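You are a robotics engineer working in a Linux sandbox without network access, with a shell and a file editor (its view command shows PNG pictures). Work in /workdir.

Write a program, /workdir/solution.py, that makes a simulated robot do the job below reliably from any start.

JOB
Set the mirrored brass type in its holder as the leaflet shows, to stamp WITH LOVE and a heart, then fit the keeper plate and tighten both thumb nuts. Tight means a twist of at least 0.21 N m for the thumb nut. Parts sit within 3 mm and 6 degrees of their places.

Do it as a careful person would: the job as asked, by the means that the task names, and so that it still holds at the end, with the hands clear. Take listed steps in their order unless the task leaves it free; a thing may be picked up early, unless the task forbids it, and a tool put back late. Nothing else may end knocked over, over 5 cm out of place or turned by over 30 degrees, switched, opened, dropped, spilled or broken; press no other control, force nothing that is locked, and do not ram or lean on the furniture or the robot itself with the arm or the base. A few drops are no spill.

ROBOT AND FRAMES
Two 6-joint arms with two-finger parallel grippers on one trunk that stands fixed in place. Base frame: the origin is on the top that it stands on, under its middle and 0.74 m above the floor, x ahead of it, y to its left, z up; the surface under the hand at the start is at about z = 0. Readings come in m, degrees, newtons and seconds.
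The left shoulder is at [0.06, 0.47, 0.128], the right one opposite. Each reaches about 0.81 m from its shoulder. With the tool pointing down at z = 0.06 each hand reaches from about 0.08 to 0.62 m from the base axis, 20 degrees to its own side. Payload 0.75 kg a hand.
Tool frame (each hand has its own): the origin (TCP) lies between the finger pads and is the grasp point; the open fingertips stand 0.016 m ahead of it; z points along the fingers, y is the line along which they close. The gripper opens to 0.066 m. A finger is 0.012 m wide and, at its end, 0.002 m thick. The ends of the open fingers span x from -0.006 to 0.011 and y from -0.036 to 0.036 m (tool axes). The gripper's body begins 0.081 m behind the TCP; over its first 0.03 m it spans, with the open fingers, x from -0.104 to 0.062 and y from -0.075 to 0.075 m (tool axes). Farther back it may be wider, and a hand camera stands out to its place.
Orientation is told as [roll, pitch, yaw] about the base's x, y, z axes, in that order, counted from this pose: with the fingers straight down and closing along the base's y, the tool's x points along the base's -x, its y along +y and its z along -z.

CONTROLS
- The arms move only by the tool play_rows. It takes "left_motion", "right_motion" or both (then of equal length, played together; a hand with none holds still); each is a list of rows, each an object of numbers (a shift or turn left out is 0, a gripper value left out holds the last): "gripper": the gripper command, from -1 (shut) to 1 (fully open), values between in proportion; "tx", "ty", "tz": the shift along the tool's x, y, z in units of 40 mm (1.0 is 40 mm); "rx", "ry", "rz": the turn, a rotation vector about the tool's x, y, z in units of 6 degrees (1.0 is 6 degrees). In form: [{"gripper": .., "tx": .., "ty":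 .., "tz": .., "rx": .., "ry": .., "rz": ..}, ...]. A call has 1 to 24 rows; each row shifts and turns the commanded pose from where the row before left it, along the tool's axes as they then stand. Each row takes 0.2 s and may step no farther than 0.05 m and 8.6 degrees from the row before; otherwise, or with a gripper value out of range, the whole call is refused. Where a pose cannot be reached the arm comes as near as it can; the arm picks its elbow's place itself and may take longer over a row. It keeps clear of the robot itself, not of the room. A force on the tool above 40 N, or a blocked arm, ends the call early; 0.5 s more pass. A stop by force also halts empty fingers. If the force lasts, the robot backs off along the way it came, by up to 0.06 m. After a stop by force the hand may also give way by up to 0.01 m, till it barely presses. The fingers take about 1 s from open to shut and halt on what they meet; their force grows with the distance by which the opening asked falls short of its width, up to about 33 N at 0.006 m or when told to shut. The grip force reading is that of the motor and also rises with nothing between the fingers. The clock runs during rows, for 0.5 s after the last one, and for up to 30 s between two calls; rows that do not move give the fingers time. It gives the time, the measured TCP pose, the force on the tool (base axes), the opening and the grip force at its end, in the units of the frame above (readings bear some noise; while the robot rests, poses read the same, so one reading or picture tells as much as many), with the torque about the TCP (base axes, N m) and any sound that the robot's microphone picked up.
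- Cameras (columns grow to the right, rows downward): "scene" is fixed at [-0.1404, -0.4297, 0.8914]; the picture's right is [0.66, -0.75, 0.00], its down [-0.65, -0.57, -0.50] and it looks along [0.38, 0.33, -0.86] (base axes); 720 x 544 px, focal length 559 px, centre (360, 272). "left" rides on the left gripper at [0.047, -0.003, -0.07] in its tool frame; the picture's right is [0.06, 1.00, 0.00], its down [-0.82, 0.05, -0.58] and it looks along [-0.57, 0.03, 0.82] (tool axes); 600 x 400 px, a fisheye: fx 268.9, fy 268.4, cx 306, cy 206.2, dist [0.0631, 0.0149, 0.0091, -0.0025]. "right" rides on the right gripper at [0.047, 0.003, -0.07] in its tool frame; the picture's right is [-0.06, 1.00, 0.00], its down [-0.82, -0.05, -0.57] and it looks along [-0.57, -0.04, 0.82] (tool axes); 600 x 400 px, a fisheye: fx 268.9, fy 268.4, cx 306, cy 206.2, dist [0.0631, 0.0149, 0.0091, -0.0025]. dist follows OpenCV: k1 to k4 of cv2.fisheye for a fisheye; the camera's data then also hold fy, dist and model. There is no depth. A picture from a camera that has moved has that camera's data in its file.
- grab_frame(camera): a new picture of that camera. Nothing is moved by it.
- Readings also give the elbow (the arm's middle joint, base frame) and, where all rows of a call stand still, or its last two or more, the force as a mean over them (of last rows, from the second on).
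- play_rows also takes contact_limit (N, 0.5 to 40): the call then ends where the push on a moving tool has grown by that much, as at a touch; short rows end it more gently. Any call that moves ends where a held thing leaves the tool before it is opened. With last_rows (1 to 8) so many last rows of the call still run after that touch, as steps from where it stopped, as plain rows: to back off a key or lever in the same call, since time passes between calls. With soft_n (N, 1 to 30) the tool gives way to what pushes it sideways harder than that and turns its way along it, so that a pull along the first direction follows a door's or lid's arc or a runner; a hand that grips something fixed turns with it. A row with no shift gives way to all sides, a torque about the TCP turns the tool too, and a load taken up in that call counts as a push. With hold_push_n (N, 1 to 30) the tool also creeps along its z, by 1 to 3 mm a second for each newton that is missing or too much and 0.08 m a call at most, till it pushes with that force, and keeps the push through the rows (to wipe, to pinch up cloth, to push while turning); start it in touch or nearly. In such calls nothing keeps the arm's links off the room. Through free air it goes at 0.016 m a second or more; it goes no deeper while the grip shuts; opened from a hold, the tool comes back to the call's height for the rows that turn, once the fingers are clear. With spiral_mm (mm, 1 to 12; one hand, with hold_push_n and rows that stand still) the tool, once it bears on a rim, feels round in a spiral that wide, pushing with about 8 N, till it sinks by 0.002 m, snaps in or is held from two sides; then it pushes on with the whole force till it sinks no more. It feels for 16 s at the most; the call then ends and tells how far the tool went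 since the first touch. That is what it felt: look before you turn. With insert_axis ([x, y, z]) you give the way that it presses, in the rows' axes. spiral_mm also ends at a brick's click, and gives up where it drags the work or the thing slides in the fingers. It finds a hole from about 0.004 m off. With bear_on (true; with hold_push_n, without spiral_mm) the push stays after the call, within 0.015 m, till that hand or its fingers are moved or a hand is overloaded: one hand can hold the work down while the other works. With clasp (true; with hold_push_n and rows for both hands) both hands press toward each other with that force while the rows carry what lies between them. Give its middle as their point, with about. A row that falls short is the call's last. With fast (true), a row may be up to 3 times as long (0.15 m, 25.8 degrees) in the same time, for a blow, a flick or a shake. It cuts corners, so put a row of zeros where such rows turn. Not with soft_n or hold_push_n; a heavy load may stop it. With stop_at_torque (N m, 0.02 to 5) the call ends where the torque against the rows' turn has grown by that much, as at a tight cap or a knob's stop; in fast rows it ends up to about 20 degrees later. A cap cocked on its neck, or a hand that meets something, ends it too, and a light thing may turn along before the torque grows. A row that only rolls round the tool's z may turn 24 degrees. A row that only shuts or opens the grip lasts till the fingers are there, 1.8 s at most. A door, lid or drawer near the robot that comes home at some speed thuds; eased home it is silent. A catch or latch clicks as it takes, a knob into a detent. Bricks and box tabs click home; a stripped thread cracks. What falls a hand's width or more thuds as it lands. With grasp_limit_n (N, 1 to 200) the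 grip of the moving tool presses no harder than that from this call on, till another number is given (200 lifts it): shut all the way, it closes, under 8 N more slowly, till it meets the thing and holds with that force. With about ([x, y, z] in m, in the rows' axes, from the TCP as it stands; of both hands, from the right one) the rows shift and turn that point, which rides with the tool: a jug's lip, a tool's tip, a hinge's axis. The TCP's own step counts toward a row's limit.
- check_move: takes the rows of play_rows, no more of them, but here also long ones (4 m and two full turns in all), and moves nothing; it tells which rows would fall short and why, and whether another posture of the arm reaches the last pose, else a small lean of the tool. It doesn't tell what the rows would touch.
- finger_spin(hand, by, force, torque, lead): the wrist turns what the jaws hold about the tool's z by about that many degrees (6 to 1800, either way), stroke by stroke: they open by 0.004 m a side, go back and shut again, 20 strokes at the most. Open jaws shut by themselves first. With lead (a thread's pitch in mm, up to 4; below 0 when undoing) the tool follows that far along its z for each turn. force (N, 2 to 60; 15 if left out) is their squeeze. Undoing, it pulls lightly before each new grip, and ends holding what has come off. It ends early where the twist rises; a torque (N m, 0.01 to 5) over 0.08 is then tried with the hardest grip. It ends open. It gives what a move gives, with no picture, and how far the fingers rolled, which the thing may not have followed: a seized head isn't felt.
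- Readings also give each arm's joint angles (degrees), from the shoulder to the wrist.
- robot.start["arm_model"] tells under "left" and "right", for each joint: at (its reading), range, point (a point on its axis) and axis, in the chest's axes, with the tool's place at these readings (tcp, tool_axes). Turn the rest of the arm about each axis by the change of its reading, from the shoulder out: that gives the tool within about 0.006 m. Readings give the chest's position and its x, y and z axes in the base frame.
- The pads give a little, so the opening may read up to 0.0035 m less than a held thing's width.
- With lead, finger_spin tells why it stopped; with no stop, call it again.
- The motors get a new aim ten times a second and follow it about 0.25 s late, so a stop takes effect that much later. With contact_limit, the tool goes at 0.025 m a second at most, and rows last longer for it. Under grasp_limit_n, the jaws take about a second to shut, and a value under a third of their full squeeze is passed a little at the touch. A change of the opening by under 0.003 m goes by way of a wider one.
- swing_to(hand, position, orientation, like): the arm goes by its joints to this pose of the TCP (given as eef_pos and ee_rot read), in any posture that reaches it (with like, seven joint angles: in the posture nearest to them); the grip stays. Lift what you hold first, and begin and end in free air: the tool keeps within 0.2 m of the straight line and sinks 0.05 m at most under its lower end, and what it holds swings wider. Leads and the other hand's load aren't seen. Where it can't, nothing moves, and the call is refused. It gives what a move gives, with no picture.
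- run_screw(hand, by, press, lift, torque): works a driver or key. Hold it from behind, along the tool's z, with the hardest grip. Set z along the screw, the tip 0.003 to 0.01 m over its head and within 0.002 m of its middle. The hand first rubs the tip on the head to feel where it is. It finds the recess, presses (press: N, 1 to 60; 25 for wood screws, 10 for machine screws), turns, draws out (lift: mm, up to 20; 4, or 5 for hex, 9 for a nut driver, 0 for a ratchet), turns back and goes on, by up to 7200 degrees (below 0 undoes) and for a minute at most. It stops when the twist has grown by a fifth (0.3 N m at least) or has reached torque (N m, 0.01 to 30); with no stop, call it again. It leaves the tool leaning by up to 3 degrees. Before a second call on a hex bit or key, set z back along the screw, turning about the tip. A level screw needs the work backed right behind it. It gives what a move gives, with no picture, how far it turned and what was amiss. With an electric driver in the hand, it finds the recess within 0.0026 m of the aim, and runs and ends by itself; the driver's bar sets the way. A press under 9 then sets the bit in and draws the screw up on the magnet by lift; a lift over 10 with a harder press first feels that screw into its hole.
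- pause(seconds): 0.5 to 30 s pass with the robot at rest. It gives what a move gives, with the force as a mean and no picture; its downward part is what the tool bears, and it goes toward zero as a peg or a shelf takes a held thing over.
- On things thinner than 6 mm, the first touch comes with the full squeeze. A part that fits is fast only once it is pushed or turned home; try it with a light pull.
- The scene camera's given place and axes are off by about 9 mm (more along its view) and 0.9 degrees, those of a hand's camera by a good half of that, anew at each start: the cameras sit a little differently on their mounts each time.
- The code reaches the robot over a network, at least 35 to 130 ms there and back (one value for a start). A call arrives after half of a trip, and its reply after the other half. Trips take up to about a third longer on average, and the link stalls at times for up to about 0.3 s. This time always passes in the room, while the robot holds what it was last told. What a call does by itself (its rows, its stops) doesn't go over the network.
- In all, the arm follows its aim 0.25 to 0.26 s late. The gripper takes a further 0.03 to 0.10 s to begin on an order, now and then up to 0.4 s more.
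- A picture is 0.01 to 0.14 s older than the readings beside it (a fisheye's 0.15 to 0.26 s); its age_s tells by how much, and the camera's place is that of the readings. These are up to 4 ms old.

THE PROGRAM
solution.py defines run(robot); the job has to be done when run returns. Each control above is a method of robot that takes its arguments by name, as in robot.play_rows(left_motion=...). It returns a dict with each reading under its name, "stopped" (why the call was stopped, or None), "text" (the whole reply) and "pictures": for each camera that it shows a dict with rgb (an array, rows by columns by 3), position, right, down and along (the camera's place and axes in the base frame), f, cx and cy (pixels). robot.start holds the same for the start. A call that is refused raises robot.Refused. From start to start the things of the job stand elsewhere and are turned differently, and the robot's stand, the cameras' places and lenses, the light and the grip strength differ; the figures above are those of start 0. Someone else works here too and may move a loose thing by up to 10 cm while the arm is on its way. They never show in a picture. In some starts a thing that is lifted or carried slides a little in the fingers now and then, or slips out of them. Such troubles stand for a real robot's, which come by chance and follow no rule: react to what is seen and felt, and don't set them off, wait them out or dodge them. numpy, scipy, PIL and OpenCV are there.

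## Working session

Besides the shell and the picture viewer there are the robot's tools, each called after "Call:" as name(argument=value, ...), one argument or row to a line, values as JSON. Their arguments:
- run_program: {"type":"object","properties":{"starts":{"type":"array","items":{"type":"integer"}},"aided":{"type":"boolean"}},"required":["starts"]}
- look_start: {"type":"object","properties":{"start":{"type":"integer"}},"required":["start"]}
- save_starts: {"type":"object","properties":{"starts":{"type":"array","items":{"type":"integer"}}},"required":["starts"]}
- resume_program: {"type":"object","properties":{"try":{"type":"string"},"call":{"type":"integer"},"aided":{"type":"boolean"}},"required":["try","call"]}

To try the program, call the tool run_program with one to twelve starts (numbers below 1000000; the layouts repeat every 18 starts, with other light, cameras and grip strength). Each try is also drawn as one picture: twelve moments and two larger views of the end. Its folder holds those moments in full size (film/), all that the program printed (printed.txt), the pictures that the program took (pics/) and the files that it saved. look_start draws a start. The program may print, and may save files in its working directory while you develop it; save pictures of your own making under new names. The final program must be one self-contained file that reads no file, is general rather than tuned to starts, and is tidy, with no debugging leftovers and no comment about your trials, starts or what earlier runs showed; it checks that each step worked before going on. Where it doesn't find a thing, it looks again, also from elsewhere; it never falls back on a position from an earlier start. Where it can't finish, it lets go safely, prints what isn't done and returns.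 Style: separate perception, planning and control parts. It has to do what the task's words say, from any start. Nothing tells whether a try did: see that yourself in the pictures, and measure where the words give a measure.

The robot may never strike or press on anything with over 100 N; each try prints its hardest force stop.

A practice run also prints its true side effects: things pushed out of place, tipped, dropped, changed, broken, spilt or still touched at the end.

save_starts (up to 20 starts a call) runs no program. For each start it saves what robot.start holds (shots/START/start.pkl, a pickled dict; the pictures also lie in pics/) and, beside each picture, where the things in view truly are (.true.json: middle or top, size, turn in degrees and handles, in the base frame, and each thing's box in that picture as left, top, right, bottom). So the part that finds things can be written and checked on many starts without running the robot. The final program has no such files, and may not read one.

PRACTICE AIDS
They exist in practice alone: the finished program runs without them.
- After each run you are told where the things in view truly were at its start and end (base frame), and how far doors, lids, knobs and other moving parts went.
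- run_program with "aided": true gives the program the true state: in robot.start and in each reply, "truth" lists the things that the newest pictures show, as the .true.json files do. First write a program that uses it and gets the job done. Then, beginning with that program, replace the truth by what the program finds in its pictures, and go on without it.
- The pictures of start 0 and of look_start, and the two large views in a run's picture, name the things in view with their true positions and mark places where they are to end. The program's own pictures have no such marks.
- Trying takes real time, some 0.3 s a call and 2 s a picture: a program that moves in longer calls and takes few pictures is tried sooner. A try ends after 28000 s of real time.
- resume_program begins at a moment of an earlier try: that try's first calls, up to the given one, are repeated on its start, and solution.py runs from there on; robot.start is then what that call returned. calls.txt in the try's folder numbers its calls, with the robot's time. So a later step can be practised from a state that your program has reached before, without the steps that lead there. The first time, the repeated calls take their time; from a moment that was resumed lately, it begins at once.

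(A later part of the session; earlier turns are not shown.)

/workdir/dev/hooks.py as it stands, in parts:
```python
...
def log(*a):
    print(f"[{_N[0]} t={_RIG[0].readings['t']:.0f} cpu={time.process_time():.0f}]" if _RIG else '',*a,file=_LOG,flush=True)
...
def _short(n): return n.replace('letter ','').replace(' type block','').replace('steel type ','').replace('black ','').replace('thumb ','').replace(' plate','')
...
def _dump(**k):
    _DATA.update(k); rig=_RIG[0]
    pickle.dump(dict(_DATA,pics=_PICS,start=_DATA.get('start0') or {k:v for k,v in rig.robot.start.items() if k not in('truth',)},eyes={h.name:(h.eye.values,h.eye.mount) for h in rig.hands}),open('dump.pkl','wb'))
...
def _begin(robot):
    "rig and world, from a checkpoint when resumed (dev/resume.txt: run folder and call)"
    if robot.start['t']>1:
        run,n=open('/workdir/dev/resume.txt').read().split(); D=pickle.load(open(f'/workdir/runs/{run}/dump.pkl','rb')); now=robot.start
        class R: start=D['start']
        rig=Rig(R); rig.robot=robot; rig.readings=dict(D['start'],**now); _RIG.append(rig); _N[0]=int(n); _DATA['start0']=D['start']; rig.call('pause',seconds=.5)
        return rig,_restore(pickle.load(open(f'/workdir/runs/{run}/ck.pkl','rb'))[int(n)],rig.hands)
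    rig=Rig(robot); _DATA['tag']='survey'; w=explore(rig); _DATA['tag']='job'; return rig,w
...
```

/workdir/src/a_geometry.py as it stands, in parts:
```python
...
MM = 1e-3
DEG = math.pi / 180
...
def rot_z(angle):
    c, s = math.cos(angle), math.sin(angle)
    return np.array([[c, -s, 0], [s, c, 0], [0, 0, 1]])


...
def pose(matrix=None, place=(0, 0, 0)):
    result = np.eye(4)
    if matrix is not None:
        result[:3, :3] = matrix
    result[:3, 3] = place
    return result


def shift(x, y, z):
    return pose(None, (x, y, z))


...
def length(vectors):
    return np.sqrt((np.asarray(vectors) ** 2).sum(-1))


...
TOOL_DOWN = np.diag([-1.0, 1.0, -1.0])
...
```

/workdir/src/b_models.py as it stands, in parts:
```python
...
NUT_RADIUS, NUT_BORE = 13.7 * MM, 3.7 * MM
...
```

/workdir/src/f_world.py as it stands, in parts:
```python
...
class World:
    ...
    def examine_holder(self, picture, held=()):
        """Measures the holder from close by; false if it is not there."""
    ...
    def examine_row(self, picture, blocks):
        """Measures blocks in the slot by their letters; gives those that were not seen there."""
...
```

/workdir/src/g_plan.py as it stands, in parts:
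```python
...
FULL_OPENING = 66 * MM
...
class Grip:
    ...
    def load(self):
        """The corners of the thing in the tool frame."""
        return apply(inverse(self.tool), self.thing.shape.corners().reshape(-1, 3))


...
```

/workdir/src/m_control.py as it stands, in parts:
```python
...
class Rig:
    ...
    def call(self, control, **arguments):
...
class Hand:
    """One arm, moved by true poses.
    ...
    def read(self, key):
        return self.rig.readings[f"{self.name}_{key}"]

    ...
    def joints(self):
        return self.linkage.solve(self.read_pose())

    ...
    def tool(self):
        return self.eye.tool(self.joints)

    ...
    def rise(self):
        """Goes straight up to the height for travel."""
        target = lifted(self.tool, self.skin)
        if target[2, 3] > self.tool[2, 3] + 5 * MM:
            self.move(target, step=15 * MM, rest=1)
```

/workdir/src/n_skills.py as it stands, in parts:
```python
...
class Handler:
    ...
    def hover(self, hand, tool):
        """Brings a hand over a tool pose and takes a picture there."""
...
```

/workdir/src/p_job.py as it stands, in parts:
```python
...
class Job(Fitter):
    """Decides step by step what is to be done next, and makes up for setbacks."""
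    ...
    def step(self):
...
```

```bash
cd /workdir; cat src/g_plan.py; cat dev/hooks.py dev/m_a.py dev/m_b.py dev/build.sh dev/lg.sh
```

```text
# ======================================================================================
# Planning
# ======================================================================================

TRAVEL = 70 * MM  # whatever moves across the table keeps above this height
FULL_OPENING = 66 * MM
MOST_LEAN = 53 * DEG
RELEASE = 7 * MM  # by this much the fingers open to let go


def finger_skin(opening):
    finger = FINGER + [0, opening / 2, 0]
    return np.vstack([finger, finger * [1, -1, 1]])


def lifted(tool, skin):
    """A tool pose raised till the hand and these points on it are at the height for travel."""
    lowest = min(apply(tool, skin)[:, 2].min(), (apply(tool, PALM[:, :3])[:, 2] - PALM[:, 3]).min())
    return raised(tool, max(TRAVEL - lowest, 0))


class Room:
    """The solids among which the hands have to move."""

    def __init__(self, world, without=()):
        solids = [(inverse(where), corners) for where, boxes in world.solids(without) for corners in boxes]
        self.frames, self.boxes = (np.array(column) for column in zip(*solids))
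        self.boxes[0, 1, 2] -= 3 * MM  # the fingertips may come close to the board and the table
        self.table = -3 * MM

    def distances(self, points, which=slice(None)):
        """Distance of each point (the last axis) from each of these solids."""
        frames, boxes = self.frames[which], self.boxes[which, :, :, None]
        local = frames[:, :3, :3] @ points.T + frames[:, :3, 3:]
        beyond = np.maximum(boxes[:, 0] - local, local - boxes[:, 1])
        return np.sqrt((np.maximum(beyond, 0) ** 2).sum(1)) + np.minimum(beyond.max(1), 0)

    def gap(self, points, radii=0.0):
        """Least distance of balls from the solids and the table, as far as it is small."""
        centre = points.mean(0, keepdims=True)
        near = self.distances(centre)[:, 0] < np.max(length(points - centre) + radii) + 20 * MM
        heights = points[None, :, 2] - self.table
        return float((np.vstack([heights, self.distances(points, near)]) - radii).min())

    def ease(self, eye, tool, skin=None):
        """How freely an arm takes a pose: 1 is ample, 0 is touching or at the limit of a joint."""
        joints = eye.joints(tool)
        ease = min(eye.linkage.margin(joints) / (8 * DEG), 1)
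        if ease > 0 and skin is not None:
            ease = min(ease, self.gap(apply(tool, skin)) / (5 * MM))
        if ease > 0:
            shoulder, elbow, wrist = apply(eye.base, eye.linkage.chain(joints + eye.offsets)[1][1:4])
            share = np.linspace(0, 1, 7)[:, None]
            palm, upper_arm = apply(tool, PALM[:, :3]), shoulder + share * (elbow - shoulder)
            gaps = (self.gap(palm, PALM[:, 3]), self.gap(wrist + share * (elbow - wrist), 35 * MM),
                    (length(palm - upper_arm[:, None]) - PALM[:, 3]).min() - 40 * MM)
            ease = min(ease, min(gaps) / (14 * MM))
        return ease

    def access(self, eye, tool, skin=None, load=()):
        """The same for a pose to which the hand comes down from above."""
        ease = self.ease(eye, tool, skin)
        if ease > 0:
            ease = min(ease, self.ease(eye, lifted(tool, np.vstack([FINGER[:8], *load]))))
        return ease


class Grip:
    """A way to hold a thing: the tool's pose in the frame of the thing, and the width held.

    Only a square grip serves to put the thing in its place on the holder.
    """

    def __init__(self, thing, tool, width, square, cost):
        self.thing, self.tool, self.width, self.square, self.cost = thing, tool, width, square, cost

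    @property
    def load(self):
        """The corners of the thing in the tool frame."""
        return apply(inverse(self.tool), self.thing.shape.corners().reshape(-1, 3))


def pinch(point, closing, approach):
    """The tool pose that has its pads at a point."""
    return pose(np.column_stack([cross(closing, approach), closing, approach]), point) @ inverse(PAD)


def block_grips(block, where):
    height = block.shape.height
    for axis, sign, angle in itertools.product(range(3), (1, -1), range(-180, 180, 10)):
        closing = sign * np.eye(3)[axis]
        if abs(where[2, axis]) > 0.4 or (axis == 0 and where[2, 2] < -0.5):
            continue
        approach = rotation(closing * angle * DEG) @ ((0, 0, -1) if axis < 2 else (1, 0, 0))
        lean = tilt_of(-where[:3, :3] @ approach)
        if lean > MOST_LEAN:
            continue
        width = (2 * SHANK_HALF, 2 * BLOCK_HALF, block.shape.solid[-1, 1, 2])[axis]
        point = UP * (height - 7 * MM if axis < 2 and where[2, 2] > -0.5 else width / 2)
        for rise in (0, 4 * MM) if abs(where[2, 2]) < 0.5 else (0,):
            yield Grip(block, pinch(point + rise * where[2, :3], closing, approach), width,
                       axis == angle == rise == 0, lean / DEG / 50 + (axis == 2) + rise / (4 * MM))


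def nut_grips(nut, where):
    flat = tilt_of(where[:3, 2]) < 7 * DEG
    level = heading(cross(UP, where[2, :3]))
    for yaw, lean, rise in itertools.product(range(0, 360, 15 if flat else 180), range(-50, 51, 10), (0, 3 * MM)):
        closing = rot_z(level + yaw * DEG)[:, 0]
        approach = rotation(closing * lean * DEG) @ -UP
        if lean % 20 == 0 or not flat:
            tool = pinch((5.5 * MM + rise) * UP, closing, approach) @ shift(2.5 * MM * (lean == 0), 0, 0)
            if tilt_of(-where[:3, :3] @ approach) < MOST_LEAN:
                yield Grip(nut, tool, 2 * NUT_RADIUS, flat and lean == rise == 0, abs(lean) / 50 + rise / (3 * MM))


def keeper_grips(keeper, _):
    for sign in 1, -1:
        yield Grip(keeper, pinch(1.5 * MM * UP, np.array([sign, 0.0, 0.0]), -UP), 42 * MM, True, 0)


def grips_of(thing, where):
    return {NUT: nut_grips, KEEPER: keeper_grips}.get(thing.shape, block_grips)(thing, where)


class Move:
    """A hand takes a thing with a grip, coming down with this opening."""

    def __init__(self, hand, grip, opening, ease):
        self.hand, self.grip, self.opening, self.ease = hand, grip, opening, ease


class Planner:
    """Finds how a thing gets to one of its goals, if need be by way of rests on the table.

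    At a rest the thing may be stood up, gripped anew or taken over by the other hand.
    """

    # Pairs of the number of rests and the least ease, in the order in which they are tried.
    LEVELS = (0, 0.9), (0, 0.55), (1, 0.9), (1, 0.55), (0, 0.3), (1, 0.3), (2, 0.55), (2, 0.3), (1, 0.1), (2, 0.1)

    def __init__(self, world, hands, thing, goals, without=()):
        self.world, self.hands, self.thing, self.goals = world, hands, thing, goals
        self.room = Room(world, [thing, *without])
        self.known = {}

    def remember(self, key, work):
            self.known[key] = work()

    @staticmethod
    def promise(hand, tool):
        """1 for a tool pose that is new, less for one at which the hand has failed before."""
        failures = sum(length(step_between(tool, old) / ([8 * MM] * 3 + [15 * DEG] * 3)) < 1 for old in hand.failed)
        return 1 / (1 + failures) ** 2

    def take(self, hand, grip, where):
        """The Move with the opening that suits best."""
        tool, best = where @ grip.tool, Move(hand, grip, grip.width, -1.0)
        limit = self.room.access(hand.eye, tool) * self.promise(hand, tool)
        for spare, worth in (16 * MM, 1.0), (10 * MM, 0.85), (6 * MM, 0.5):
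            if min(limit, worth) > max(best.ease, 0):
                opening = min(grip.width + spare, FULL_OPENING)
                ease = min(limit, worth, self.room.gap(apply(tool, finger_skin(opening))) / (4 * MM))
                best = Move(hand, grip, opening, ease) if ease > best.ease else best
        return best

    def moves(self, where, square):
        """The ways to take the thing from a pose, the most natural first."""
        def cost(move):
            joints = move.hand.eye.joints(where @ move.grip.tool)
            return move.grip.cost + 0.1 * abs(joints[5]) - 0.3 * min(joints[2], 1.3) - 2 * move.ease

        grips = [grip for grip in grips_of(self.thing, where) if grip.square or not square]
        moves = [self.take(hand, grip, where) for hand in self.hands for grip in grips]
        return sorted((move for move in moves if move.ease > 0), key=cost)

    def rests(self):
        """Poses on free spots near the goal: first those that stand, then those that lie."""
        spots = ground_grid((0.12, 0.44), (-0.36, 0.37), 0, 15 * MM).reshape(-1, 3).astype(float)
        spots[:, 2] = self.world.ground(spots)
        edge = np.abs(apply(inverse(self.world.board), spots)[:, :2]) - BOARD[1, :2]
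        free = self.room.distances(spots + 12 * MM * UP)[1:].min(0)
        keep = (np.abs(edge.max(1)) > 22 * MM) & (free > 26 * MM)
        spots, free = spots[keep], free[keep]
        merit = 4 * np.minimum(free, 50 * MM) - length(spots - self.goals[0][:3, 3])
        chosen = []
        for spot in spots[np.argsort(-merit)]:
            if len(chosen) < 14 and all(length(spot - other) > 55 * MM for other in chosen):
                chosen.append(spot)
        kinds = [np.eye(4)]
        if self.thing.shape is not NUT:
            lying = rest_poses(self.thing.shape)[2:]
            kinds += lying + [rest @ pose(rot_z(180 * DEG)) for rest in lying]
        return [[pose(rot_z(yaw * DEG), spot) @ kind for spot in chosen for yaw in range(0, 360, 30)]
                for kind in kinds]

    def destination(self, hand, grip, rests, need):
        """Where a hand brings what it holds, with so many rests yet to come; None if nowhere."""
        def access(where, skin):
            return self.remember((id(hand), grip, where.tobytes()), lambda: self.room.access(
                hand.eye, where @ grip.tool, skin, grip.load) * self.promise(hand, where @ grip.tool))

        if rests == 0:
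            goals = [goal for goal in self.goals if grip.square and access(goal, None) >= need]
            return min(goals, key=lambda goal: abs(hand.eye.joints(goal @ grip.tool)[5]), default=None)
        skin, tried = finger_skin(grip.width + RELEASE), 0
        for kind in self.remember("rests", self.rests)[:1 if rests == 1 else None]:
            if tilt_of(-(kind[0] @ grip.tool)[:3, 2]) < MOST_LEAN + 3 * DEG:
                for where in kind:
                    if access(where, skin) >= need:
                        if self.first_move(where, rests - 1, need):
                            return where
                        tried += 1
                        if rests > 1 and tried > 8:
                            return None
        return None

    def first_move(self, where, rests, need):
        def search():
            moves = self.remember((where.tobytes(), rests == 0), lambda: self.moves(where, rests == 0))
            return next((move for move in moves if move.ease >= need
                         and self.destination(move.hand, move.grip, rests, need) is not None), None)
        return self.remember((where.tobytes(), rests, need), search)

    def plan(self, least_rests=0):
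        """The Move with which the thing's way begins, or None."""
        moves = (self.first_move(self.thing.pose, *level) for level in self.LEVELS if level[0] >= least_rests)
        return next((move for move in moves if move), None)

    def place(self, hand, grip, least_rests=0):
        """Where a hand puts down what it holds, and whether that is the goal."""
        for rests, need in self.LEVELS:
            where = self.destination(hand, grip, rests, need) if rests >= least_rests else None
            if where is not None:
                return where, rests == 0
        return None, False

    def refuge(self, hand, grip, origin):
        """Where a hand can put away what it holds: where it came from, or else on a free spot."""
        skin = finger_skin(grip.width + RELEASE)
        places = [origin] + ([] if self.thing.shape is KEEPER else sum(self.rests(), []))
        eases = ((self.room.access(hand.eye, where @ grip.tool, skin, grip.load)
                  * self.promise(hand, where @ grip.tool), where) for where in places)
        return next((where for ease, where in eases if ease > 0.3), origin)

    def renew(self, move, tool):
        """The Move that comes nearest to a planned tool pose now that the thing has been measured."""
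        grips = [grip for grip in grips_of(self.thing, self.thing.pose) if grip.square or not move.grip.square]
        misses = [length(step_between(tool, self.thing.pose @ grip.tool) / ([15 * MM] * 3 + [20 * DEG] * 3))
                  for grip in grips]
        moves = [(self.take(move.hand, grip, self.thing.pose), miss) for grip, miss in zip(grips, misses) if miss < 1]
        moves = [(new, miss) for new, miss in moves if new.ease > 0.5 * move.ease]
        return max(moves, key=lambda pair: pair[0].ease - pair[1], default=[None])[0]


def eased(first, goals):
    """Joint goals with a last step that slows down, so that the arm does not overshoot."""
    while True:
        before, last = ([first] + goals)[-2:]
        if np.abs(last - before)[:3].max() < 1.2 * DEG and np.abs(last - before).max() < 3 * DEG:
            return goals
        goals = goals[:-1] + [before + 0.6 * (last - before), last]


def straight(eye, first, last, step):
    """Joint goals along a short straight line."""
    change = step_between(first, last)
    count = math.ceil(max(length(change[:3]) / step, length(change[3:]) / (8 * DEG), 1))
    return [eye.joints(first @ step_pose(change * k / count)) for k in range(1, count + 1)]


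def sweep(eye, stops, skin, pace=1.0):
    """Joint goals that lead evenly through these joint angles and keep the height for travel."""
    goals = []
    for first, last in zip(stops, stops[1:]):
        distance = length(eye.tool(last)[:3, 3] - eye.tool(first)[:3, 3])
        count = math.ceil(max(distance / (40 * MM), np.abs(last - first).sum() / (22 * DEG), 0.5) / pace)
        goals += [eye.joints(lifted(eye.tool(first + (last - first) * k / count), skin))
                  for k in range(1, count + 1)]
    return eased(stops[0], goals)


def plan_route(room, hand, target, skin, pace):
    """Joint goals to a target; where the direct way is tight, by way of open ground."""
    eye, first, last = hand.eye, hand.joints, hand.eye.joints(target)
    ways = [[]]
    for x, y in (0.25, 0.24), (0.24, 0.10), (0.29, 0.36):
        hub = eye.joints(tool_pose((x, hand.side * y, 0.13)))
        early, late = np.append(hub[:5], first[5]), np.append(hub[:5], last[5])
        ways += [[early], [late], [early, late]]
    ample = min(room.ease(eye, hand.tool, skin), room.ease(eye, target, skin), 0.9) - 0.1
    best = -np.inf, None
    for way in ways:
        goals = sweep(eye, [first, *way, last], skin, pace)
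        ease = min(room.ease(eye, eye.tool(goal), skin) for goal in goals)
        best = (ease, goals) if ease > best[0] else best
        if ease >= ample:
            break
    if best[0] < min(ample, 0):
        raise Setback(f"there is no free way for the {hand.name} arm")
    return best[1]


def plan_views(room, hands, point, count, distance=0.2):
    """Pairs of a hand and a tool pose that show a point from as many sides as may be."""
    options, skin = [], finger_skin(FULL_OPENING)
    for hand, yaw, pitch in itertools.product(hands, range(0, 360, 30), (10, -15, 30)):
        tool = tool_pose((0, 0, 0), yaw * DEG, pitch * DEG)
        camera = tool @ hand.eye.mount
        sight = camera[:3, :3] @ unit(np.array([0, -0.25, 1]))
        tool = lifted(shift(*(point - distance * sight - camera[:3, 3])) @ tool, skin)
        ease = room.ease(hand.eye, tool, skin)
        if ease > 0.5:
            options.append((ease - sight[2] + hand.side * np.sign(point[1]), sight, hand, tool))
    chosen = []
    while options and len(chosen) < count:
        merits = [merit - 3 * sum((sight @ other[1]) ** 8 for other in chosen) for merit, sight, _, _ in options]
        chosen.append(options.pop(int(np.argmax(merits))))
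    return [option[2:] for option in chosen]


# ---- dev hooks
import os,sys,pickle,time,json,glob,copy,traceback
np.set_printoptions(linewidth=220,precision=2,suppress=True)
_LOG=open('log.txt','a'); _PICS=[]; _DATA={}; _N=[0]; _RIG=[]
def log(*a):
    print(f"[{_N[0]} t={_RIG[0].readings['t']:.0f} cpu={time.process_time():.0f}]" if _RIG else '',*a,file=_LOG,flush=True)
_call=Rig.call
def _c(self,control,**a):
    if not _RIG: _RIG.append(self)
    r=_call(self,control,**a); _N[0]+=1
    if r['stopped'] or control not in('play_rows','grab_frame') or 'sound' in r['text'].lower() or 'hear' in r['text'].lower(): log(control,{k:v for k,v in a.items() if 'motion' not in k},'STOP' if r['stopped'] else '',r['stopped'],'|',' / '.join(l for l in r['text'].split('\n') if not l.startswith(('left_','right_','chest','t:')))[:700])
    return r
Rig.call=_c
_look=Hand.look
def _l(self):
    p=_look(self); p.n=_N[0]; p.hand=self.name; _PICS.append((p.n,self.name,p.joints,p.opening,_DATA.get('tag'))); return p
Hand.look=_l
def _short(n): return n.replace('letter ','').replace(' type block','').replace('steel type ','').replace('black ','').replace('thumb ','').replace(' plate','')
def _truth():
    s=int(os.getcwd().split('start')[-1].split('_')[0]); d={}
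    for f in glob.glob(f'/workdir/shots/{s%18}/pics/*.true.json'):
        for t in json.load(open(f))['things']:
            k=_short(t['name']); d[k+str(t['centre'][1]) if k=='nut' or k[:4]=='type' else k]=t
    return d
def _dump(**k):
    _DATA.update(k); rig=_RIG[0]
    pickle.dump(dict(_DATA,pics=_PICS,start=_DATA.get('start0') or {k:v for k,v in rig.robot.start.items() if k not in('truth',)},eyes={h.name:(h.eye.values,h.eye.mount) for h in rig.hands}),open('dump.pkl','wb'))
def _state(job):
    w=job.world; th=list(dict.fromkeys([w.holder,w.keeper]+w.loose+w.row+w.fitted+[h.held.thing for h in job.hands if h.held])); ix=lambda L:[th.index(t) for t in L]
    return dict(n=_N[0],things=[(next(k for k in('HOLDER','KEEPER','LETTER','BLANK','NUT') if globals()[k] is t.shape),t.pose,t.name,t.sure) for t in th],loose=ix(w.loose),row=ix(w.row),fitted=ix(w.fitted),board=w.board,leaflet=w.leaflet,anchor=w.anchor,tight=ix(w.tight),
        hands=[(h.eye.values,h.eye.mount,h.eye.wood,h.lead,h.held and(th.index(h.held.thing),h.held.tool,h.held.width,h.held.square)) for h in job.hands])
_CK={}
def _check(job):
    _CK[_N[0]]=_state(job); pickle.dump(_CK,open('ck.pkl','wb'))
def _restore(st,hands):
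    for h,(v,m,wd,ld,_) in zip(hands,st['hands']): h.eye.set(v); h.eye.mount,h.eye.wood,h.lead=m,wd,ld
    w=World(dict(board=st['board'],holder=np.eye(4),keeper=np.eye(4)),st['leaflet'],[apply(h.eye.base,h.eye.linkage.shoulder) for h in hands]); th=[]
    for k,p,n,su in st['things']: th.append(Thing(globals()[k],p,n)); th[-1].sure=su
    w.holder,w.keeper=th[:2]; w.anchor=st.get('anchor',w.holder.pose); w.tight=[th[i] for i in st.get('tight',[])]; w.loose,w.row,w.fitted=([th[i] for i in st[k]] for k in('loose','row','fitted'))
    for h,x in zip(hands,st['hands']): h.held=x[4] and Grip(th[x[4][0]],*x[4][1:],0)
    return w
def _begin(robot):
    "rig and world, from a checkpoint when resumed (dev/resume.txt: run folder and call)"
    if robot.start['t']>1:
        run,n=open('/workdir/dev/resume.txt').read().split(); D=pickle.load(open(f'/workdir/runs/{run}/dump.pkl','rb')); now=robot.start
        class R: start=D['start']
        rig=Rig(R); rig.robot=robot; rig.readings=dict(D['start'],**now); _RIG.append(rig); _N[0]=int(n); _DATA['start0']=D['start']; rig.call('pause',seconds=.5)
        return rig,_restore(pickle.load(open(f'/workdir/runs/{run}/ck.pkl','rb'))[int(n)],rig.hands)
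    rig=Rig(robot); _DATA['tag']='survey'; w=explore(rig); _DATA['tag']='job'; return rig,w
_MOV=[]; _DATA['mov']=_MOV; _send=Hand.send; _follow=Hand.follow
def _s(self,rows,**o):
    if not hasattr(self,'cmd'): self.cmd=self.read_pose()
    q0=self.joints; cs=[self.linkage.solve(self.cmd)]
    for r in rows:
        self.cmd=self.cmd@step_pose(np.array([r.get(k,0) for k in("tx","ty","tz","rx","ry","rz")])*([.04]*3+[6*DEG]*3)); cs.append(self.linkage.solve(self.cmd))
    try: _send(self,rows,**o)
    finally: _MOV.append(dict(n=_N[0],hand=self.name,q0=q0,q1=self.joints,cs=np.array(cs),lead=self.lead.copy(),held=bool(self.held),fast=o.get('fast'),**self.__dict__.pop('info',{})))
def _f(self,goals,**o):
    self.info=dict(goal=goals[-1],touch=o.get('touch',False),rest=o.get('rest',0)); _follow(self,goals,**o)
Hand.send=_s; Hand.follow=_f
_step=Job.step
def _st(self):
    _check(self); _dump(); _step(self)
Job.step=_st
def run(robot):
    try:
        rig,world=_begin(robot); job=Job(rig,world); log('world',[(t.name,np.round(t.middle*1e3).astype(int).tolist(),round(tilt_of(t.pose[:3,2])/DEG)) for t in world.loose])
        job.work(); job.leave(); log('END',job.undone()); print('END',job.undone()); _check(job)
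    except Exception: log(traceback.format_exc()); print('EXC')
    _dump()
def run(robot):
    try:
        rig,world=_begin(robot); job=Job(rig,world)
        pics=[job.hover(rig.hands[0],world.holder.pose@shift(0,.025,.14)@pose(rot_z(-90*DEG)@TOOL_DOWN))]
        for p in pics:
            world.examine_holder(p); un=world.examine_row(p,world.row)
            log('  row', [b.name for b in un], *[f"{b.name}:{(world.seat(b)[:2,3]-slot_pose(i)[:2,3])*1e3}" for i, b in enumerate(world.row)])
        for i in range(6):
            _check(job); _dump()
            if len(world.fitted)==2: break
            job.step()
        for h in rig.hands: job.park(h)
    except Exception: log(traceback.format_exc()); print('EXC')
    _dump()
#!/bin/sh
# usage: build.sh [dev main]   (without: the final program)
cd /workdir; if [ -n "$1" ]; then cat src/[a-y]_*.py dev/hooks.py dev/$1 > solution.py; else cat src/[a-y]_*.py > solution.py; fi; python3 -m py_compile solution.py && rm -rf __pycache__ && wc -l solution.py
#!/bin/sh
# lg.sh run pattern [from] [to]: compact log lines
sed -e 's/ cpu=[0-9]*//' -e "s/finger_spin {'hand': '\(.\)[a-z]*', 'by': \([-0-9]*\)[.0-9]*, 'torque': \([.0-9]*\), [^}]*}/SPIN \1 \2 \3/" -e 's/ *fingers rolled//' -e 's/ \/ stopped.*//' -e 's/\([0-9]\.[0-9][0-9]\)[0-9]*/\1/g' -e 's/  */ /g' /workdir/runs/$1/log.txt | awk -v a=${3:-0} -v b=${4:-99999} '{n=substr($1,2)+0} n>=a&&n<=b' | grep -E "$2" | cut -c1-${W:-200}
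```

```bash
cd /workdir; for s in 18 24 27 33; do echo "== $s"; W=260 dev/lg.sh 018_start$s 'SPIN|nut|spun|SETBACK|  at' | awk 'f||/SPIN/{f=1;print}' | head -32; done
```

```text
== 18
[289 t=502] SPIN l 360 0.3 None |: 360.0 / strokes: 4
[292 t=505] nut 0.92 [ 0.76 -0.65 1.92]
[294 t=550] SPIN l 360 0.3 None |: 360.0 / strokes: 5
[294 t=550] spun [ -1.25 -0.77 0.56 -0.4 0.93 177.03] 0.06
[297 t=556] nut 0.83 [0.97 0.02 1.92]
[299 t=593] SPIN l 360 0.3 None |: 360.0 / strokes: 3
[299 t=593] spun [ 9.05 -0.74 -5.32 1.85 1.22 179.67] 0.06
[302 t=598] nut 0.94 [0.71 0.05 1.09]
[304 t=630] SPIN l 360 0.3 None |: 360.0 / strokes: 3
[304 t=630] spun [ 1.76 -0.06 -2.88 2.03 0.3 177.88] 0.06
[307 t=635] nut 0.94 [0.88 0.1 0.24]
[309 t=673] SPIN l 360 0.3 None |: 360.0 / strokes: 3
[309 t=673] spun [ 6.27 -0.99 -4.56 0.86 1.03 178.4 ] 0.06
[312 t=678] nut 0.96 [ 1.07 0.1 -1.33]
[314 t=705] SPIN l 360 0.3 None |: 360.0 / strokes: 3
[314 t=705] spun [ 0.78 -0.32 -3.42 1.05 1.04 178.99] 0.06
[317 t=710] nut 0.94 [ 1. 0.05 -1.86]
[319 t=759] SPIN l 360 0.3 STOP the grip shut on nothing |: 191.0 / strokes: 3
[319 t=759] spun [-11.16 -1.01 -9.15 0.26 0.65 73.92] 0.00
[322 t=763] nut 0.96 [ 0.42 -1.62 -2.12]
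[324 t=799] SPIN l 360 0.3 STOP the grip shut on nothing |: 113.0 / strokes: 3
[324 t=799] spun [-6.95 5.78 -9.27 -0.08 0.64 59.75] 0.0
[327 t=803] nut 0.94 [ 0.52 -1.93 -1.63]
[329 t=817] SPIN l 360 0.3 STOP the twist at the wrist rose to the torque asked for |: 23.0 / strokes: 2
[329 t=817] spun [ 1.22 -0.11 -1.86 -0.05 0.38 22.54] 0.04
[332 t=821] nut 0.96 [ 0.81 -2.17 -1.54]
[334 t=852] SPIN l 360 0.3 STOP it turns too hard, or the strokes slip, at about 0.26 N m |: 140.0 / strokes: 3
[334 t=852] spun [-1.17 15.77 -4.96 0.78 2.54 92.22] 0.06
[337 t=856] nut 0.29 [-0.96 0.3 10.93]
[337 t=856] SETBACK the nut is not on its stud
[348 t=878] approach nut nut True True [0.36 0. 0.01 0.01 0. 4.93]
[350 t=881] pick nut right ease 1.00 open 43 lean 0 err [-1.31 0.25 -1.09 -0.14 -0.28 -0.13]
== 24
[376 t=654] SPIN r 360 0.3 None |: 360.0 / strokes: 6
[379 t=657] nut 0.75 [-0.16 -0.75 7.15]
[381 t=688] SPIN r 360 0.3 None |: 360.0 / strokes: 4
[381 t=688] spun [ 0.32 -0.98 3.09 0.95 -0.2 -1.08] 0.04
[384 t=691] nut 0.85 [-0. 0.05 4.03]
[386 t=730] SPIN r 360 0.3 None |: 360.0 / strokes: 5
[386 t=730] spun [ -0.28 1.74 3.35 0.7 -0.6 -21.07] 0.04
[389 t=733] nut 0.81 [-0.06 0.27 2.75]
[391 t=763] SPIN r 360 0.3 None |: 360.0 / strokes: 4
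[391 t=763] spun [ 2.36 -1.17 3.1 0.86 -0.3 -1.56] 0.04
[394 t=766] nut 0.85 [-0.21 0.45 2.26]
[396 t=796] SPIN r 360 0.3 None |: 360.0 / strokes: 4
[396 t=796] spun [ 1.94 -3.42 2.94 1.3 -0.31 -1.16] 0.04
[399 t=798] nut 0.94 [-0.4 0.46 1.36]
[401 t=839] SPIN r 360 0.3 STOP the twist at the wrist rose to the torque asked for |: 349.0 / strokes: 5
[401 t=839] spun [ 4.27 -1.09 5.06 0.78 0.43 -11.86] 0.04
[404 t=842] nut 0.92 [-0.41 0.38 0.75]
[406 t=900] SPIN r 360 0.3 STOP the twist at the wrist rose to the torque asked for |: 114.0 / strokes: 4
[406 t=900] spun [ -8.01 6.33 -0.83 -0.04 -0.45 -61.49] 0.06
[409 t=903] nut 0.4 [ 0.06 -0.05 10.9 ]
[411 t=907] SPIN r 360 0.3 STOP the jaws are shut, and hold nothing |: 0.0 / strokes: 0
[411 t=907] spun [ 0.98 0.03 0.47 -0.08 0.19 0.6 ] 0.00
[414 t=910] nut 0.42 [ 0.22 0.49 12. ]
[416 t=914] SPIN r 360 0.3 STOP the jaws are shut, and hold nothing |: 0.0 / strokes: 0
[416 t=914] spun [ 0.13 -0.69 1.69 0.19 0.06 -0.11] 0.00
[419 t=916] nut 0.42 [-0.28 -0.02 11.33]
[421 t=920] SPIN r 360 0.3 STOP the jaws are shut, and hold nothing |: 0.0 / strokes: 0
[421 t=920] spun [-0.19 0.77 0.1 0.12 0.23 0.59] 0.0
[424 t=923] nut 0.33 [-0.11 1.07 12.91]
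[424 t=923] SETBACK the nut is not on its stud
[435 t=945] approach nut nut True True [-0.46 0. 0. -0. -0.01 0.02]
[437 t=949] pick nut left ease 1.00 open 43 lean 0 err [ 1.66 -1.19 -1.3 -0.08 0.29 0.36]
== 27
[338 t=584] SPIN l 360 0.3 None |: 360.0 / strokes: 4
[341 t=588] nut 0.96 [ 0.3 -1.66 3.48]
[343 t=618] SPIN l 360 0.3 None |: 360.0 / strokes: 4
[343 t=618] spun [ 1.03 -0.98 1.07 0.46 -0.11 -0.8 ] 0.04
[346 t=621] nut 0.94 [ 0.24 -1.35 3.6 ]
[348 t=652] SPIN l 360 0.3 None |: 360.0 / strokes: 4
[348 t=652] spun [ 4.25 0.02 2.57 0.74 0.4 -0.71] 0.03
[351 t=655] nut 0.96 [ 0.15 -1.41 2.44]
[353 t=690] SPIN l 360 0.3 None |: 360.0 / strokes: 4
[353 t=690] spun [ 1.76 -0.69 0.94 0.55 0.13 -1.31] 0.05
[356 t=693] nut 0.96 [ 0.24 -1.19 1.37]
[358 t=723] SPIN l 360 0.3 None |: 360.0 / strokes: 4
[358 t=723] spun [ 1.98 -0.38 1.23 0.79 -0.16 -1.31] 0.03
[361 t=726] nut 0.98 [ 0.63 -1.4 0.48]
[363 t=756] SPIN l 360 0.3 None |: 360.0 / strokes: 4
[363 t=756] spun [ 1.22 -0.52 1.1 0.23 0.58 -1.62] 0.04
[366 t=758] nut 0.96 [ 0.39 -1.35 -0.43]
[368 t=775] SPIN l 360 0.3 STOP the twist at the wrist rose to the torque asked for |: 59.0 / strokes: 2
[368 t=775] spun [ 3.19 0.63 -0.52 0.33 0.73 0.89] 0.03
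[371 t=778] nut 0.96 [ 0.55 -1.6 0.18]
[373 t=818] SPIN l 360 0.3 STOP the twist at the wrist rose to the torque asked for |: 181.0 / strokes: 4
[373 t=818] spun [-4.07 -6.65 -0.62 0.99 -0.74 2.09] 0.06
[376 t=821] nut 0.1 [ 1.03 -0.24 -0.71]
[376 t=821] SETBACK the nut is not on its stud
[388 t=847] approach nut nut True True [-0.35 -0.32 0. -0.01 0.01 9.5 ]
[390 t=850] pick nut right ease 1.00 open 43 lean 0 err [ 0.83 -0.07 0.34 0.01 0.06 -0.09]
[394 t=856] SETBACK the holder is not where it was
[398 t=862] put nut [351.31 -25.47 8.01] [-0.54 1.04 -0.67 0.05 0.02 0.16]
[448 t=934] survey [('S', [296, 260, 23], 0), ('N', [241, 260, 23], 0), ('A', [186, 290, 23], 0), ('nut', [350, -26, 15], 0)]
[450 t=939] approach nut nut True True [ 0.3 0.21 -0.01 -0.01 0.01 -4.17]
[452 t=942] pick nut right ease 1.00 open 43 lean 0 err [-0.52 1.24 -2.93 0.01 -0.27 0.03]
[462 t=990] SPIN r 360 0.3 None |: 360.0 / strokes: 5
== 33
[370 t=626] SPIN l 360 0.3 None |: 360.0 / strokes: 4
[373 t=630] nut 1.0 [ 0.33 -0.88 4.45]
[375 t=651] SPIN l 360 0.3 None |: 360.0 / strokes: 3
[375 t=651] spun [ 0.3 0.16 -0.85 1.11 1.26 178.71] 0.03
[378 t=656] nut 0.98 [ 0.58 -0.9 2.79]
[380 t=692] SPIN l 360 0.3 None |: 360.0 / strokes: 5
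[380 t=692] spun [ 0.24 -0.92 1.77 -1.02 -1.65 -178.85] 0.05
[383 t=697] nut 1.0 [ 0.35 -0.41 2.29]
[385 t=733] SPIN l 360 0.3 None |: 360.0 / strokes: 5
[385 t=733] spun [ 1.55 -1.2 -0.61 -1.33 -1.83 -179.85] 0.05
[388 t=738] nut 1.0 [ 0.62 -0.77 0.65]
[390 t=760] SPIN l 360 0.3 None |: 360.0 / strokes: 3
[390 t=760] spun [ 2.44 -1.26 1.55 1.69 1.82 178.62] 0.04
[393 t=765] nut 0.98 [ 0.46 -0.7 -0.58]
[395 t=786] SPIN l 360 0.3 None |: 360.0 / strokes: 3
[395 t=786] spun [ 1.36 -0.92 -0.68 1.31 1.44 179.13] 0.03
[398 t=791] nut 1.0 [ 0.57 -0.83 -1.19]
[400 t=836] SPIN l 360 0.3 STOP the grip shut on nothing |: 180.0 / strokes: 2
[400 t=836] spun [-14.08 2.82 -6.83 -0.41 -0.2 -0.19] 0.0
[404 t=840] nut 0.17 [-0. -0.29 12.66]
[404 t=840] SETBACK the nut is not on its stud
[412 t=853] stock [('nut', [260, -28, 14], 0)]
[415 t=861] approach nut nut True True [-0.03 0.2 0.04 -0.02 0.01 0.4 ]
[417 t=864] pick nut right ease 1.00 open 43 lean 0 err [-0.67 -0.25 -0.19 0.1 -0.11 0.3 ]
[421 t=870] SETBACK the holder is not where it was
[425 t=875] put nut [260.15 -27.96 8. ] [-0.02 1.35 0.47 0.43 -0.21 0.25]
[475 t=943] survey [('S', [355, 165, 23], 0), ('N', [300, 164, 23], 0), ('A', [244, 193, 23], 0), ('nut', [260, -27, 15], 0), ('nut', [-64, -370, 7], 0)]
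[475 t=943] stock [('nut', [260, -27, 15], 0)]
[477 t=949] approach nut nut True True [-0.08 0.27 -0.03 0. 0. -0.51]
[479 t=952] pick nut right ease 1.00 open 43 lean 0 err [-0.13 -1.47 -2.31 0.01 -0.08 0.2 ]
[482 t=956] SETBACK the nut is not between the fingers
[491 t=971] stock [('nut', [277, -79, 14], 0)]
```

```bash
cd /workdir; cat src/a_geometry.py | sed -n 1,181p; python3 - <<'E'
import json,pickle
d=json.load(open('shots/8/pics/000_scene.true.json'))
print([t for t in d['things'] if 'nut' in t['name'] or 'holder' in t['name']])
s=pickle.load(open('shots/8/start.pkl','rb'))
print([ (j['range']) for j in s['arm_model']['left']['joints']] if 'joints' in s['arm_model']['left'] else s['arm_model']['left'])
E
```

```text
"""Set mirrored brass type in its holder, fit the keeper plate and tighten both thumb nuts.

The file has five parts: geometry, the models of the things, perception, planning and control;
the job itself follows at the end. Lengths are in metres, angles in radians, poses are 4x4
matrices. The world frame has the table top at z = 0 and lies close to the robot's base frame.
"""
import copy
import functools
import itertools
import math

import cv2
import numpy as np

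MM = 1e-3
DEG = math.pi / 180
UP = np.array([0.0, 0.0, 1.0])


class Setback(Exception):
    """A step did not work as planned."""


# ======================================================================================
# Geometry
# ======================================================================================

def rot_x(angle):
    c, s = math.cos(angle), math.sin(angle)
    return np.array([[1, 0, 0], [0, c, -s], [0, s, c]])


def rot_y(angle):
    c, s = math.cos(angle), math.sin(angle)
    return np.array([[c, 0, s], [0, 1, 0], [-s, 0, c]])


def rot_z(angle):
    c, s = math.cos(angle), math.sin(angle)
    return np.array([[c, -s, 0], [s, c, 0], [0, 0, 1]])


def rotation(vector):
    return cv2.Rodrigues(np.asarray(vector, float))[0]


def rotation_vector(matrix):
    return cv2.Rodrigues(np.ascontiguousarray(matrix[:3, :3]))[0].ravel()


def pose(matrix=None, place=(0, 0, 0)):
    result = np.eye(4)
    if matrix is not None:
        result[:3, :3] = matrix
    result[:3, 3] = place
    return result


def shift(x, y, z):
    return pose(None, (x, y, z))


def raised(frame, height):
    return shift(0, 0, height) @ frame


def inverse(frame):
    return pose(frame[:3, :3].T, -frame[:3, :3].T @ frame[:3, 3])


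def apply(frame, points):
    return np.asarray(points) @ frame[:3, :3].T + frame[:3, 3]


def step_pose(step):
    """The pose that a small step (shift, rotation vector) stands for."""
    return pose(rotation(step[3:6]), step[:3])


def step_between(first, second):
    """The step, in the axes of the first pose, that leads to the second."""
    change = inverse(first) @ second
    return np.concatenate([change[:3, 3], rotation_vector(change)])


def adjoint(frame):
    """Matrix that carries a small step from the axes of a frame to those of its parent."""
    matrix, (x, y, z) = frame[:3, :3], frame[:3, 3]
    result = np.zeros((6, 6))
    result[:3, :3] = result[3:, 3:] = matrix
    result[:3, 3:] = np.array([[0, -z, y], [z, 0, -x], [-y, x, 0]]) @ matrix
    return result


def cross(a, b):
    return a[..., [1, 2, 0]] * b[..., [2, 0, 1]] - a[..., [2, 0, 1]] * b[..., [1, 2, 0]]


def length(vectors):
    return np.sqrt((np.asarray(vectors) ** 2).sum(-1))


def unit(vectors):
    return vectors / (length(vectors)[..., None] + 1e-12)


def wrap(angle):
    return (angle + math.pi) % (2 * math.pi) - math.pi


def heading(vector):
    return math.atan2(vector[1], vector[0])


def tilt_of(vector):
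    """Angle between a unit vector and the vertical."""
    return math.acos(np.clip(vector[2], -1, 1))


def stiffness(*spreads):
    """Information matrix of independent values with these standard deviations."""
    return np.diag(1 / np.concatenate([np.atleast_1d(s) for s in spreads]) ** 2)


TOOL_DOWN = np.diag([-1.0, 1.0, -1.0])


def tool_pose(place, yaw=0.0, pitch=0.0, roll=0.0):
    """A tool pose from the angles in which the robot tells orientations."""
    return pose(rot_z(yaw) @ rot_y(pitch) @ rot_x(roll) @ TOOL_DOWN, place)


class Linkage:
    """The six-joint arm as its motors see it: waist, shoulder, elbow and a spherical wrist."""

    def __init__(self, start, hand):
        model = start["arm_model"][hand]
        chest = pose(np.array(start["chest axes"]).T, start["chest position"])
        points, tcp = apply(chest, model["point"]), apply(chest, model["tcp"])
        self.shoulder = points[1]
        self.links = length(np.diff([points[1], points[3], points[5], tcp], axis=0))
        self.limits = np.array(model["range"])[[0, 1, 3, 4, 5, 6]] * DEG
        self.limits[1] += 11.2 * DEG  # the upper arm is cranked by this angle
        self.limits[2] = 19 * DEG, 160 * DEG
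        self.limits[4, 0] = 18 * DEG  # keeps the wrist out of its singular posture

    def chain(self, joints):
        """Tool pose, and a point and the direction of each joint's axis."""
        waist = rot_z(joints[0])
        elbow = self.shoulder + self.links[0] * (waist @ rot_y(joints[1]))[:, 2]
        forearm = waist @ rot_y(joints[1] + joints[2]) @ rot_z(joints[3])
        wrist = elbow + self.links[1] * forearm[:, 2]
        tool = forearm @ rot_y(joints[4]) @ rot_z(joints[5])
        points = np.array([self.shoulder, self.shoulder, elbow, wrist, wrist, wrist])
        axes = np.array([UP, waist[:, 1], waist[:, 1], forearm[:, 2], forearm[:, 1], tool[:, 2]])
        return pose(tool, wrist + self.links[2] * tool[:, 2]), points, axes

    def forward(self, joints):
        return self.chain(joints)[0]

    def jacobian(self, joints):
        """Step of the tool, in its own axes, for a turn of each joint."""
        tool, points, axes = self.chain(joints)
        return np.hstack([cross(axes, tool[:3, 3] - points) @ tool[:3, :3], axes @ tool[:3, :3]]).T

    def solve(self, tool):
        """Joint angles for a tool pose; beyond the reach the arm is given as stretched."""
        upper, fore, hand = self.links
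        offset = tool[:3, 3] - hand * tool[:3, 2] - self.shoulder
        waist = heading(offset)
        cosine = (offset @ offset - upper ** 2 - fore ** 2) / (2 * upper * fore)
        elbow = math.acos(min(1.0, max(-1.0, cosine)))
        lift = (math.atan2(math.hypot(offset[0], offset[1]), offset[2])
                - math.atan2(fore * math.sin(elbow), upper + fore * math.cos(elbow)))
        wrist = (rot_z(waist) @ rot_y(lift + elbow)).T @ tool[:3, :3]
        return np.array([waist, lift, elbow, heading(wrist[:, 2]), tilt_of(wrist[:, 2]),
                         math.atan2(wrist[2, 1], -wrist[2, 0])])

    def margin(self, joints):
        """Angle that is left to the nearest joint limit."""
        return float(np.minimum(joints - self.limits[:, 0], self.limits[:, 1] - joints).min())
[{'name': 'steel type holder', 'centre': [0.252, 0.06, 0.027], 'size': [0.27, 0.056, 0.038], 'yaw': -90.0, 'tilt': 0, 'foot_top_z': [0.008, 0.046], 'box': [251, 311, 391, 377]}, {'name': 'thumb nut', 'centre': [0.431, 0.03, 0.015], 'size': [0.028, 0.028, 0.013], 'yaw': -44.0, 'tilt': 0, 'foot_top_z': [0.008, 0.021], 'box': [382, 306, 397, 318]}, {'name': 'thumb nut', 'centre': [0.445, -0.116, 0.012], 'size': [0.028, 0.028, 0.013], 'yaw': -63.0, 'tilt': 44, 'foot_top_z': [-0.006, 0.031], 'box': [453, 325, 469, 337]}]
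{'at': [50.72, 11.64, 0.0, 66.68, 0.03, 103.01, 50.38], 'range': [[-175.0, 175.0], [-104.0, 70.0], [0.0, 0.0], [2.0, 178.0], [-175.0, 175.0], [-105.0, 126.0], [-175.0, 175.0]], 'point': [[0.06, 0.47, -0.048], [0.06, 0.47, 0.0], [0.06, 0.47, 0.0], [0.1353, 0.378, 0.2818], [0.2593, 0.2264, 0.3223], [0.3213, 0.1506, 0.3426], [0.3197, 0.1525, 0.2379]], 'axis': [[0.0, 0.0, -1.0], [0.774, 0.6332, 0.0], [0.0, 0.0, 0.0], [0.774, 0.6332, 0.0], [-0.6201, 0.758, -0.2024], [0.7741, 0.6331, -0.0005], [0.0152, -0.0177, 0.9997]], 'slides': [False, False, False, False, False, False, False], 'tcp': [0.3183, 0.1541, 0.1429], 'tool_axes': [[-0.9999, 0.0051, 0.0145], [0.0054, 0.9998, 0.0176], [-0.0144, 0.0177, -0.9997]]}
```

```bash
cd /workdir; cat > dev/m_c.py <<'E'
def _tr(rig,cam='scene'):
    r=rig.robot.grab_frame(camera=cam); _N[0]+=1
    tr=r.get('truth'); tr=tr['things'] if isinstance(tr,dict) else tr
    return [(_short(t['name']),np.round(np.array(t['centre'])*1e3,1).tolist(),t['yaw']) for t in tr if 'nut' in t['name'] or 'holder' in t['name']]
def _rd(hand): return f"j6={hand.joints[5]/DEG:.2f} tq={hand.read('ft_torque')} f={hand.read('contact_force')} w={hand.opening*1e3:.1f} gf={hand.read('gripper_force')} p={hand.tool[:3,3]*1e3}"
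def _roll(hand,deg,rate,rest=0,**o):
    n=max(1,math.ceil(abs(deg)/rate)); j0=hand.joints[5]/DEG
    rows=[{'rz':deg/n/6}]*n+[{}]*rest
    r=hand.rig.call('play_rows',**{f'{hand.name}_motion':rows},**o)
    log(' roll',deg,rate,o,'went',round(hand.joints[5]/DEG-j0,2),_rd(hand)); return r
def _g(hand,opening,**o):
    hand.rig.call('play_rows',**{f'{hand.name}_motion':[{'gripper':2*opening/FULL_OPENING-1}]},**o); log(' grip',opening,o,_rd(hand))
class Done(Exception): pass
def _spin(hand,*a):
    raise Done()
def run(robot):
    try:
        rig,world=_begin(robot); job=Job(rig,world); Hand.spin=_spin
        pics=[job.hover(rig.hands[0],world.holder.pose@shift(0,.025,.14)@pose(rot_z(-90*DEG)@TOOL_DOWN))]
        for p in pics: world.examine_holder(p); world.examine_row(p,world.row)
        try:
            for i in range(8): job.step()
        except Done: pass
        nut=world.fitted[-1]; hand=min(rig.hands,key=lambda h:length(h.tool[:3,3]-nut.middle))
        log('on stud',_rd(hand),_tr(rig))
        OPEN=2*NUT_RADIUS+10*MM
        for k in range(14):
            _g(hand,OPEN); _roll(hand,-120-hand.joints[5]/DEG,24,rest=1)
            _g(hand,0,grasp_limit_n=12)
            t0=rig.readings['t']; r=_roll(hand,240,12 if k<5 else 24,stop_at_torque=0.1); log('  took',rig.readings['t']-t0,_tr(rig))
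            if r['stopped']: break
            if k in(0,2,5):
                _g(hand,OPEN); hand.rig.call('play_rows',**{f'{hand.name}_motion':[{'tz':1.5/40}]})
        _g(hand,OPEN); log('open',_tr(rig)); _roll(hand,-90-hand.joints[5]/DEG,24,rest=1)
        _g(hand,0,grasp_limit_n=200)
        for k in range(30):
            _roll(hand,3,3,rest=3); log('   ',_tr(rig))
            if abs(hand.read('ft_torque')[2])>0.55: break
        _g(hand,OPEN); log('open',_tr(rig))
        hand.lead=np.zeros(6); hand.rise()
    except Exception: log(traceback.format_exc()); print('EXC')
    _dump()
E
dev/build.sh m_c.py; cat dev/resume.txt
```

```text
2346 solution.py
014_start8 235
```

Call:
resume_program(
  try="014_start8",
  call=235,
  aided=true,
)

```text
start 8: the program ran to its end; ended at 571 s after 153 calls; force stops 0; side effects: none; picture: runs/019_start8/film.png
truly, at the start (base frame, m): steel type holder middle [0.252, 0.06, 0.027], turned -90.0 degrees; letter w type block middle [0.419, 0.278, 0.025], turned 28.0 degrees; letter i type block middle [0.419, -0.246, 0.025], turned 57.0 degrees; letter t type block middle [0.284, -0.134, 0.025], turned -26.0 degrees; letter h type block middle [0.25, -0.228, 0.025], turned 98.0 degrees; blank type block middle [0.144, 0.14, 0.013], turned 158.0 degrees; letter l type block middle [0.396, 0.081, 0.025], turned -132.0 degrees; letter o type block middle [0.432, 0.093, 0.025], turned -162.0 degrees; letter v type block middle [0.345, -0.248, 0.025], turned 144.0 degrees; letter e type block middle [0.151, 0.023, 0.017], turned 32.0 degrees; heart type block middle [0.377, 0.288, 0.025], turned -98.0 degrees; black keeper plate middle [0.34, 0.06, 0.023], turned -90.0 degrees; thumb nut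 middle [0.431, 0.03, 0.015], turned -44.0 degrees; thumb nut middle [0.445, -0.116, 0.012], turned -63.0 degrees; letter n type block middle [0.295, 0.26, 0.025], turned -90.0 degrees; letter s type block middle [0.35, 0.26, 0.025], turned -90.0 degrees
truly, at the end (base frame, m): steel type holder middle [0.252, 0.061, 0.027], turned -90.0 degrees; letter w type block middle [0.252, -0.003, 0.039], turned -89.0 degrees; letter i type block middle [0.252, 0.011, 0.039], turned 91.0 degrees; letter t type block middle [0.252, 0.025, 0.039], turned -90.0 degrees; letter h type block middle [0.252, 0.039, 0.039], turned 90.0 degrees; blank type block middle [0.252, 0.053, 0.035], turned 90.0 degrees; letter l type block middle [0.252, 0.067, 0.039], turned -90.0 degrees; letter o type block middle [0.252, 0.081, 0.039], turned 90.0 degrees; letter v type block middle [0.252, 0.095, 0.039], turned -90.0 degrees; letter e type block middle [0.252, 0.11, 0.039], turned -90.0 degrees; heart type block middle [0.252, 0.124, 0.039], turned -90.0 degrees; black keeper plate middle [0.252, 0.063, 0.032], turned -89.0 degrees; thumb nut middle [0.431, 0.03, 0.015], turned -44.0 degrees; thumb nut middle [0.252, -0.051, 0.041], turned -89.0 degrees; type board middle [0.32, 0.06, 0.01], turned -90.0 degrees; letter a type block middle [0.24, 0.29, 0.025], turned -90.0 degrees
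```

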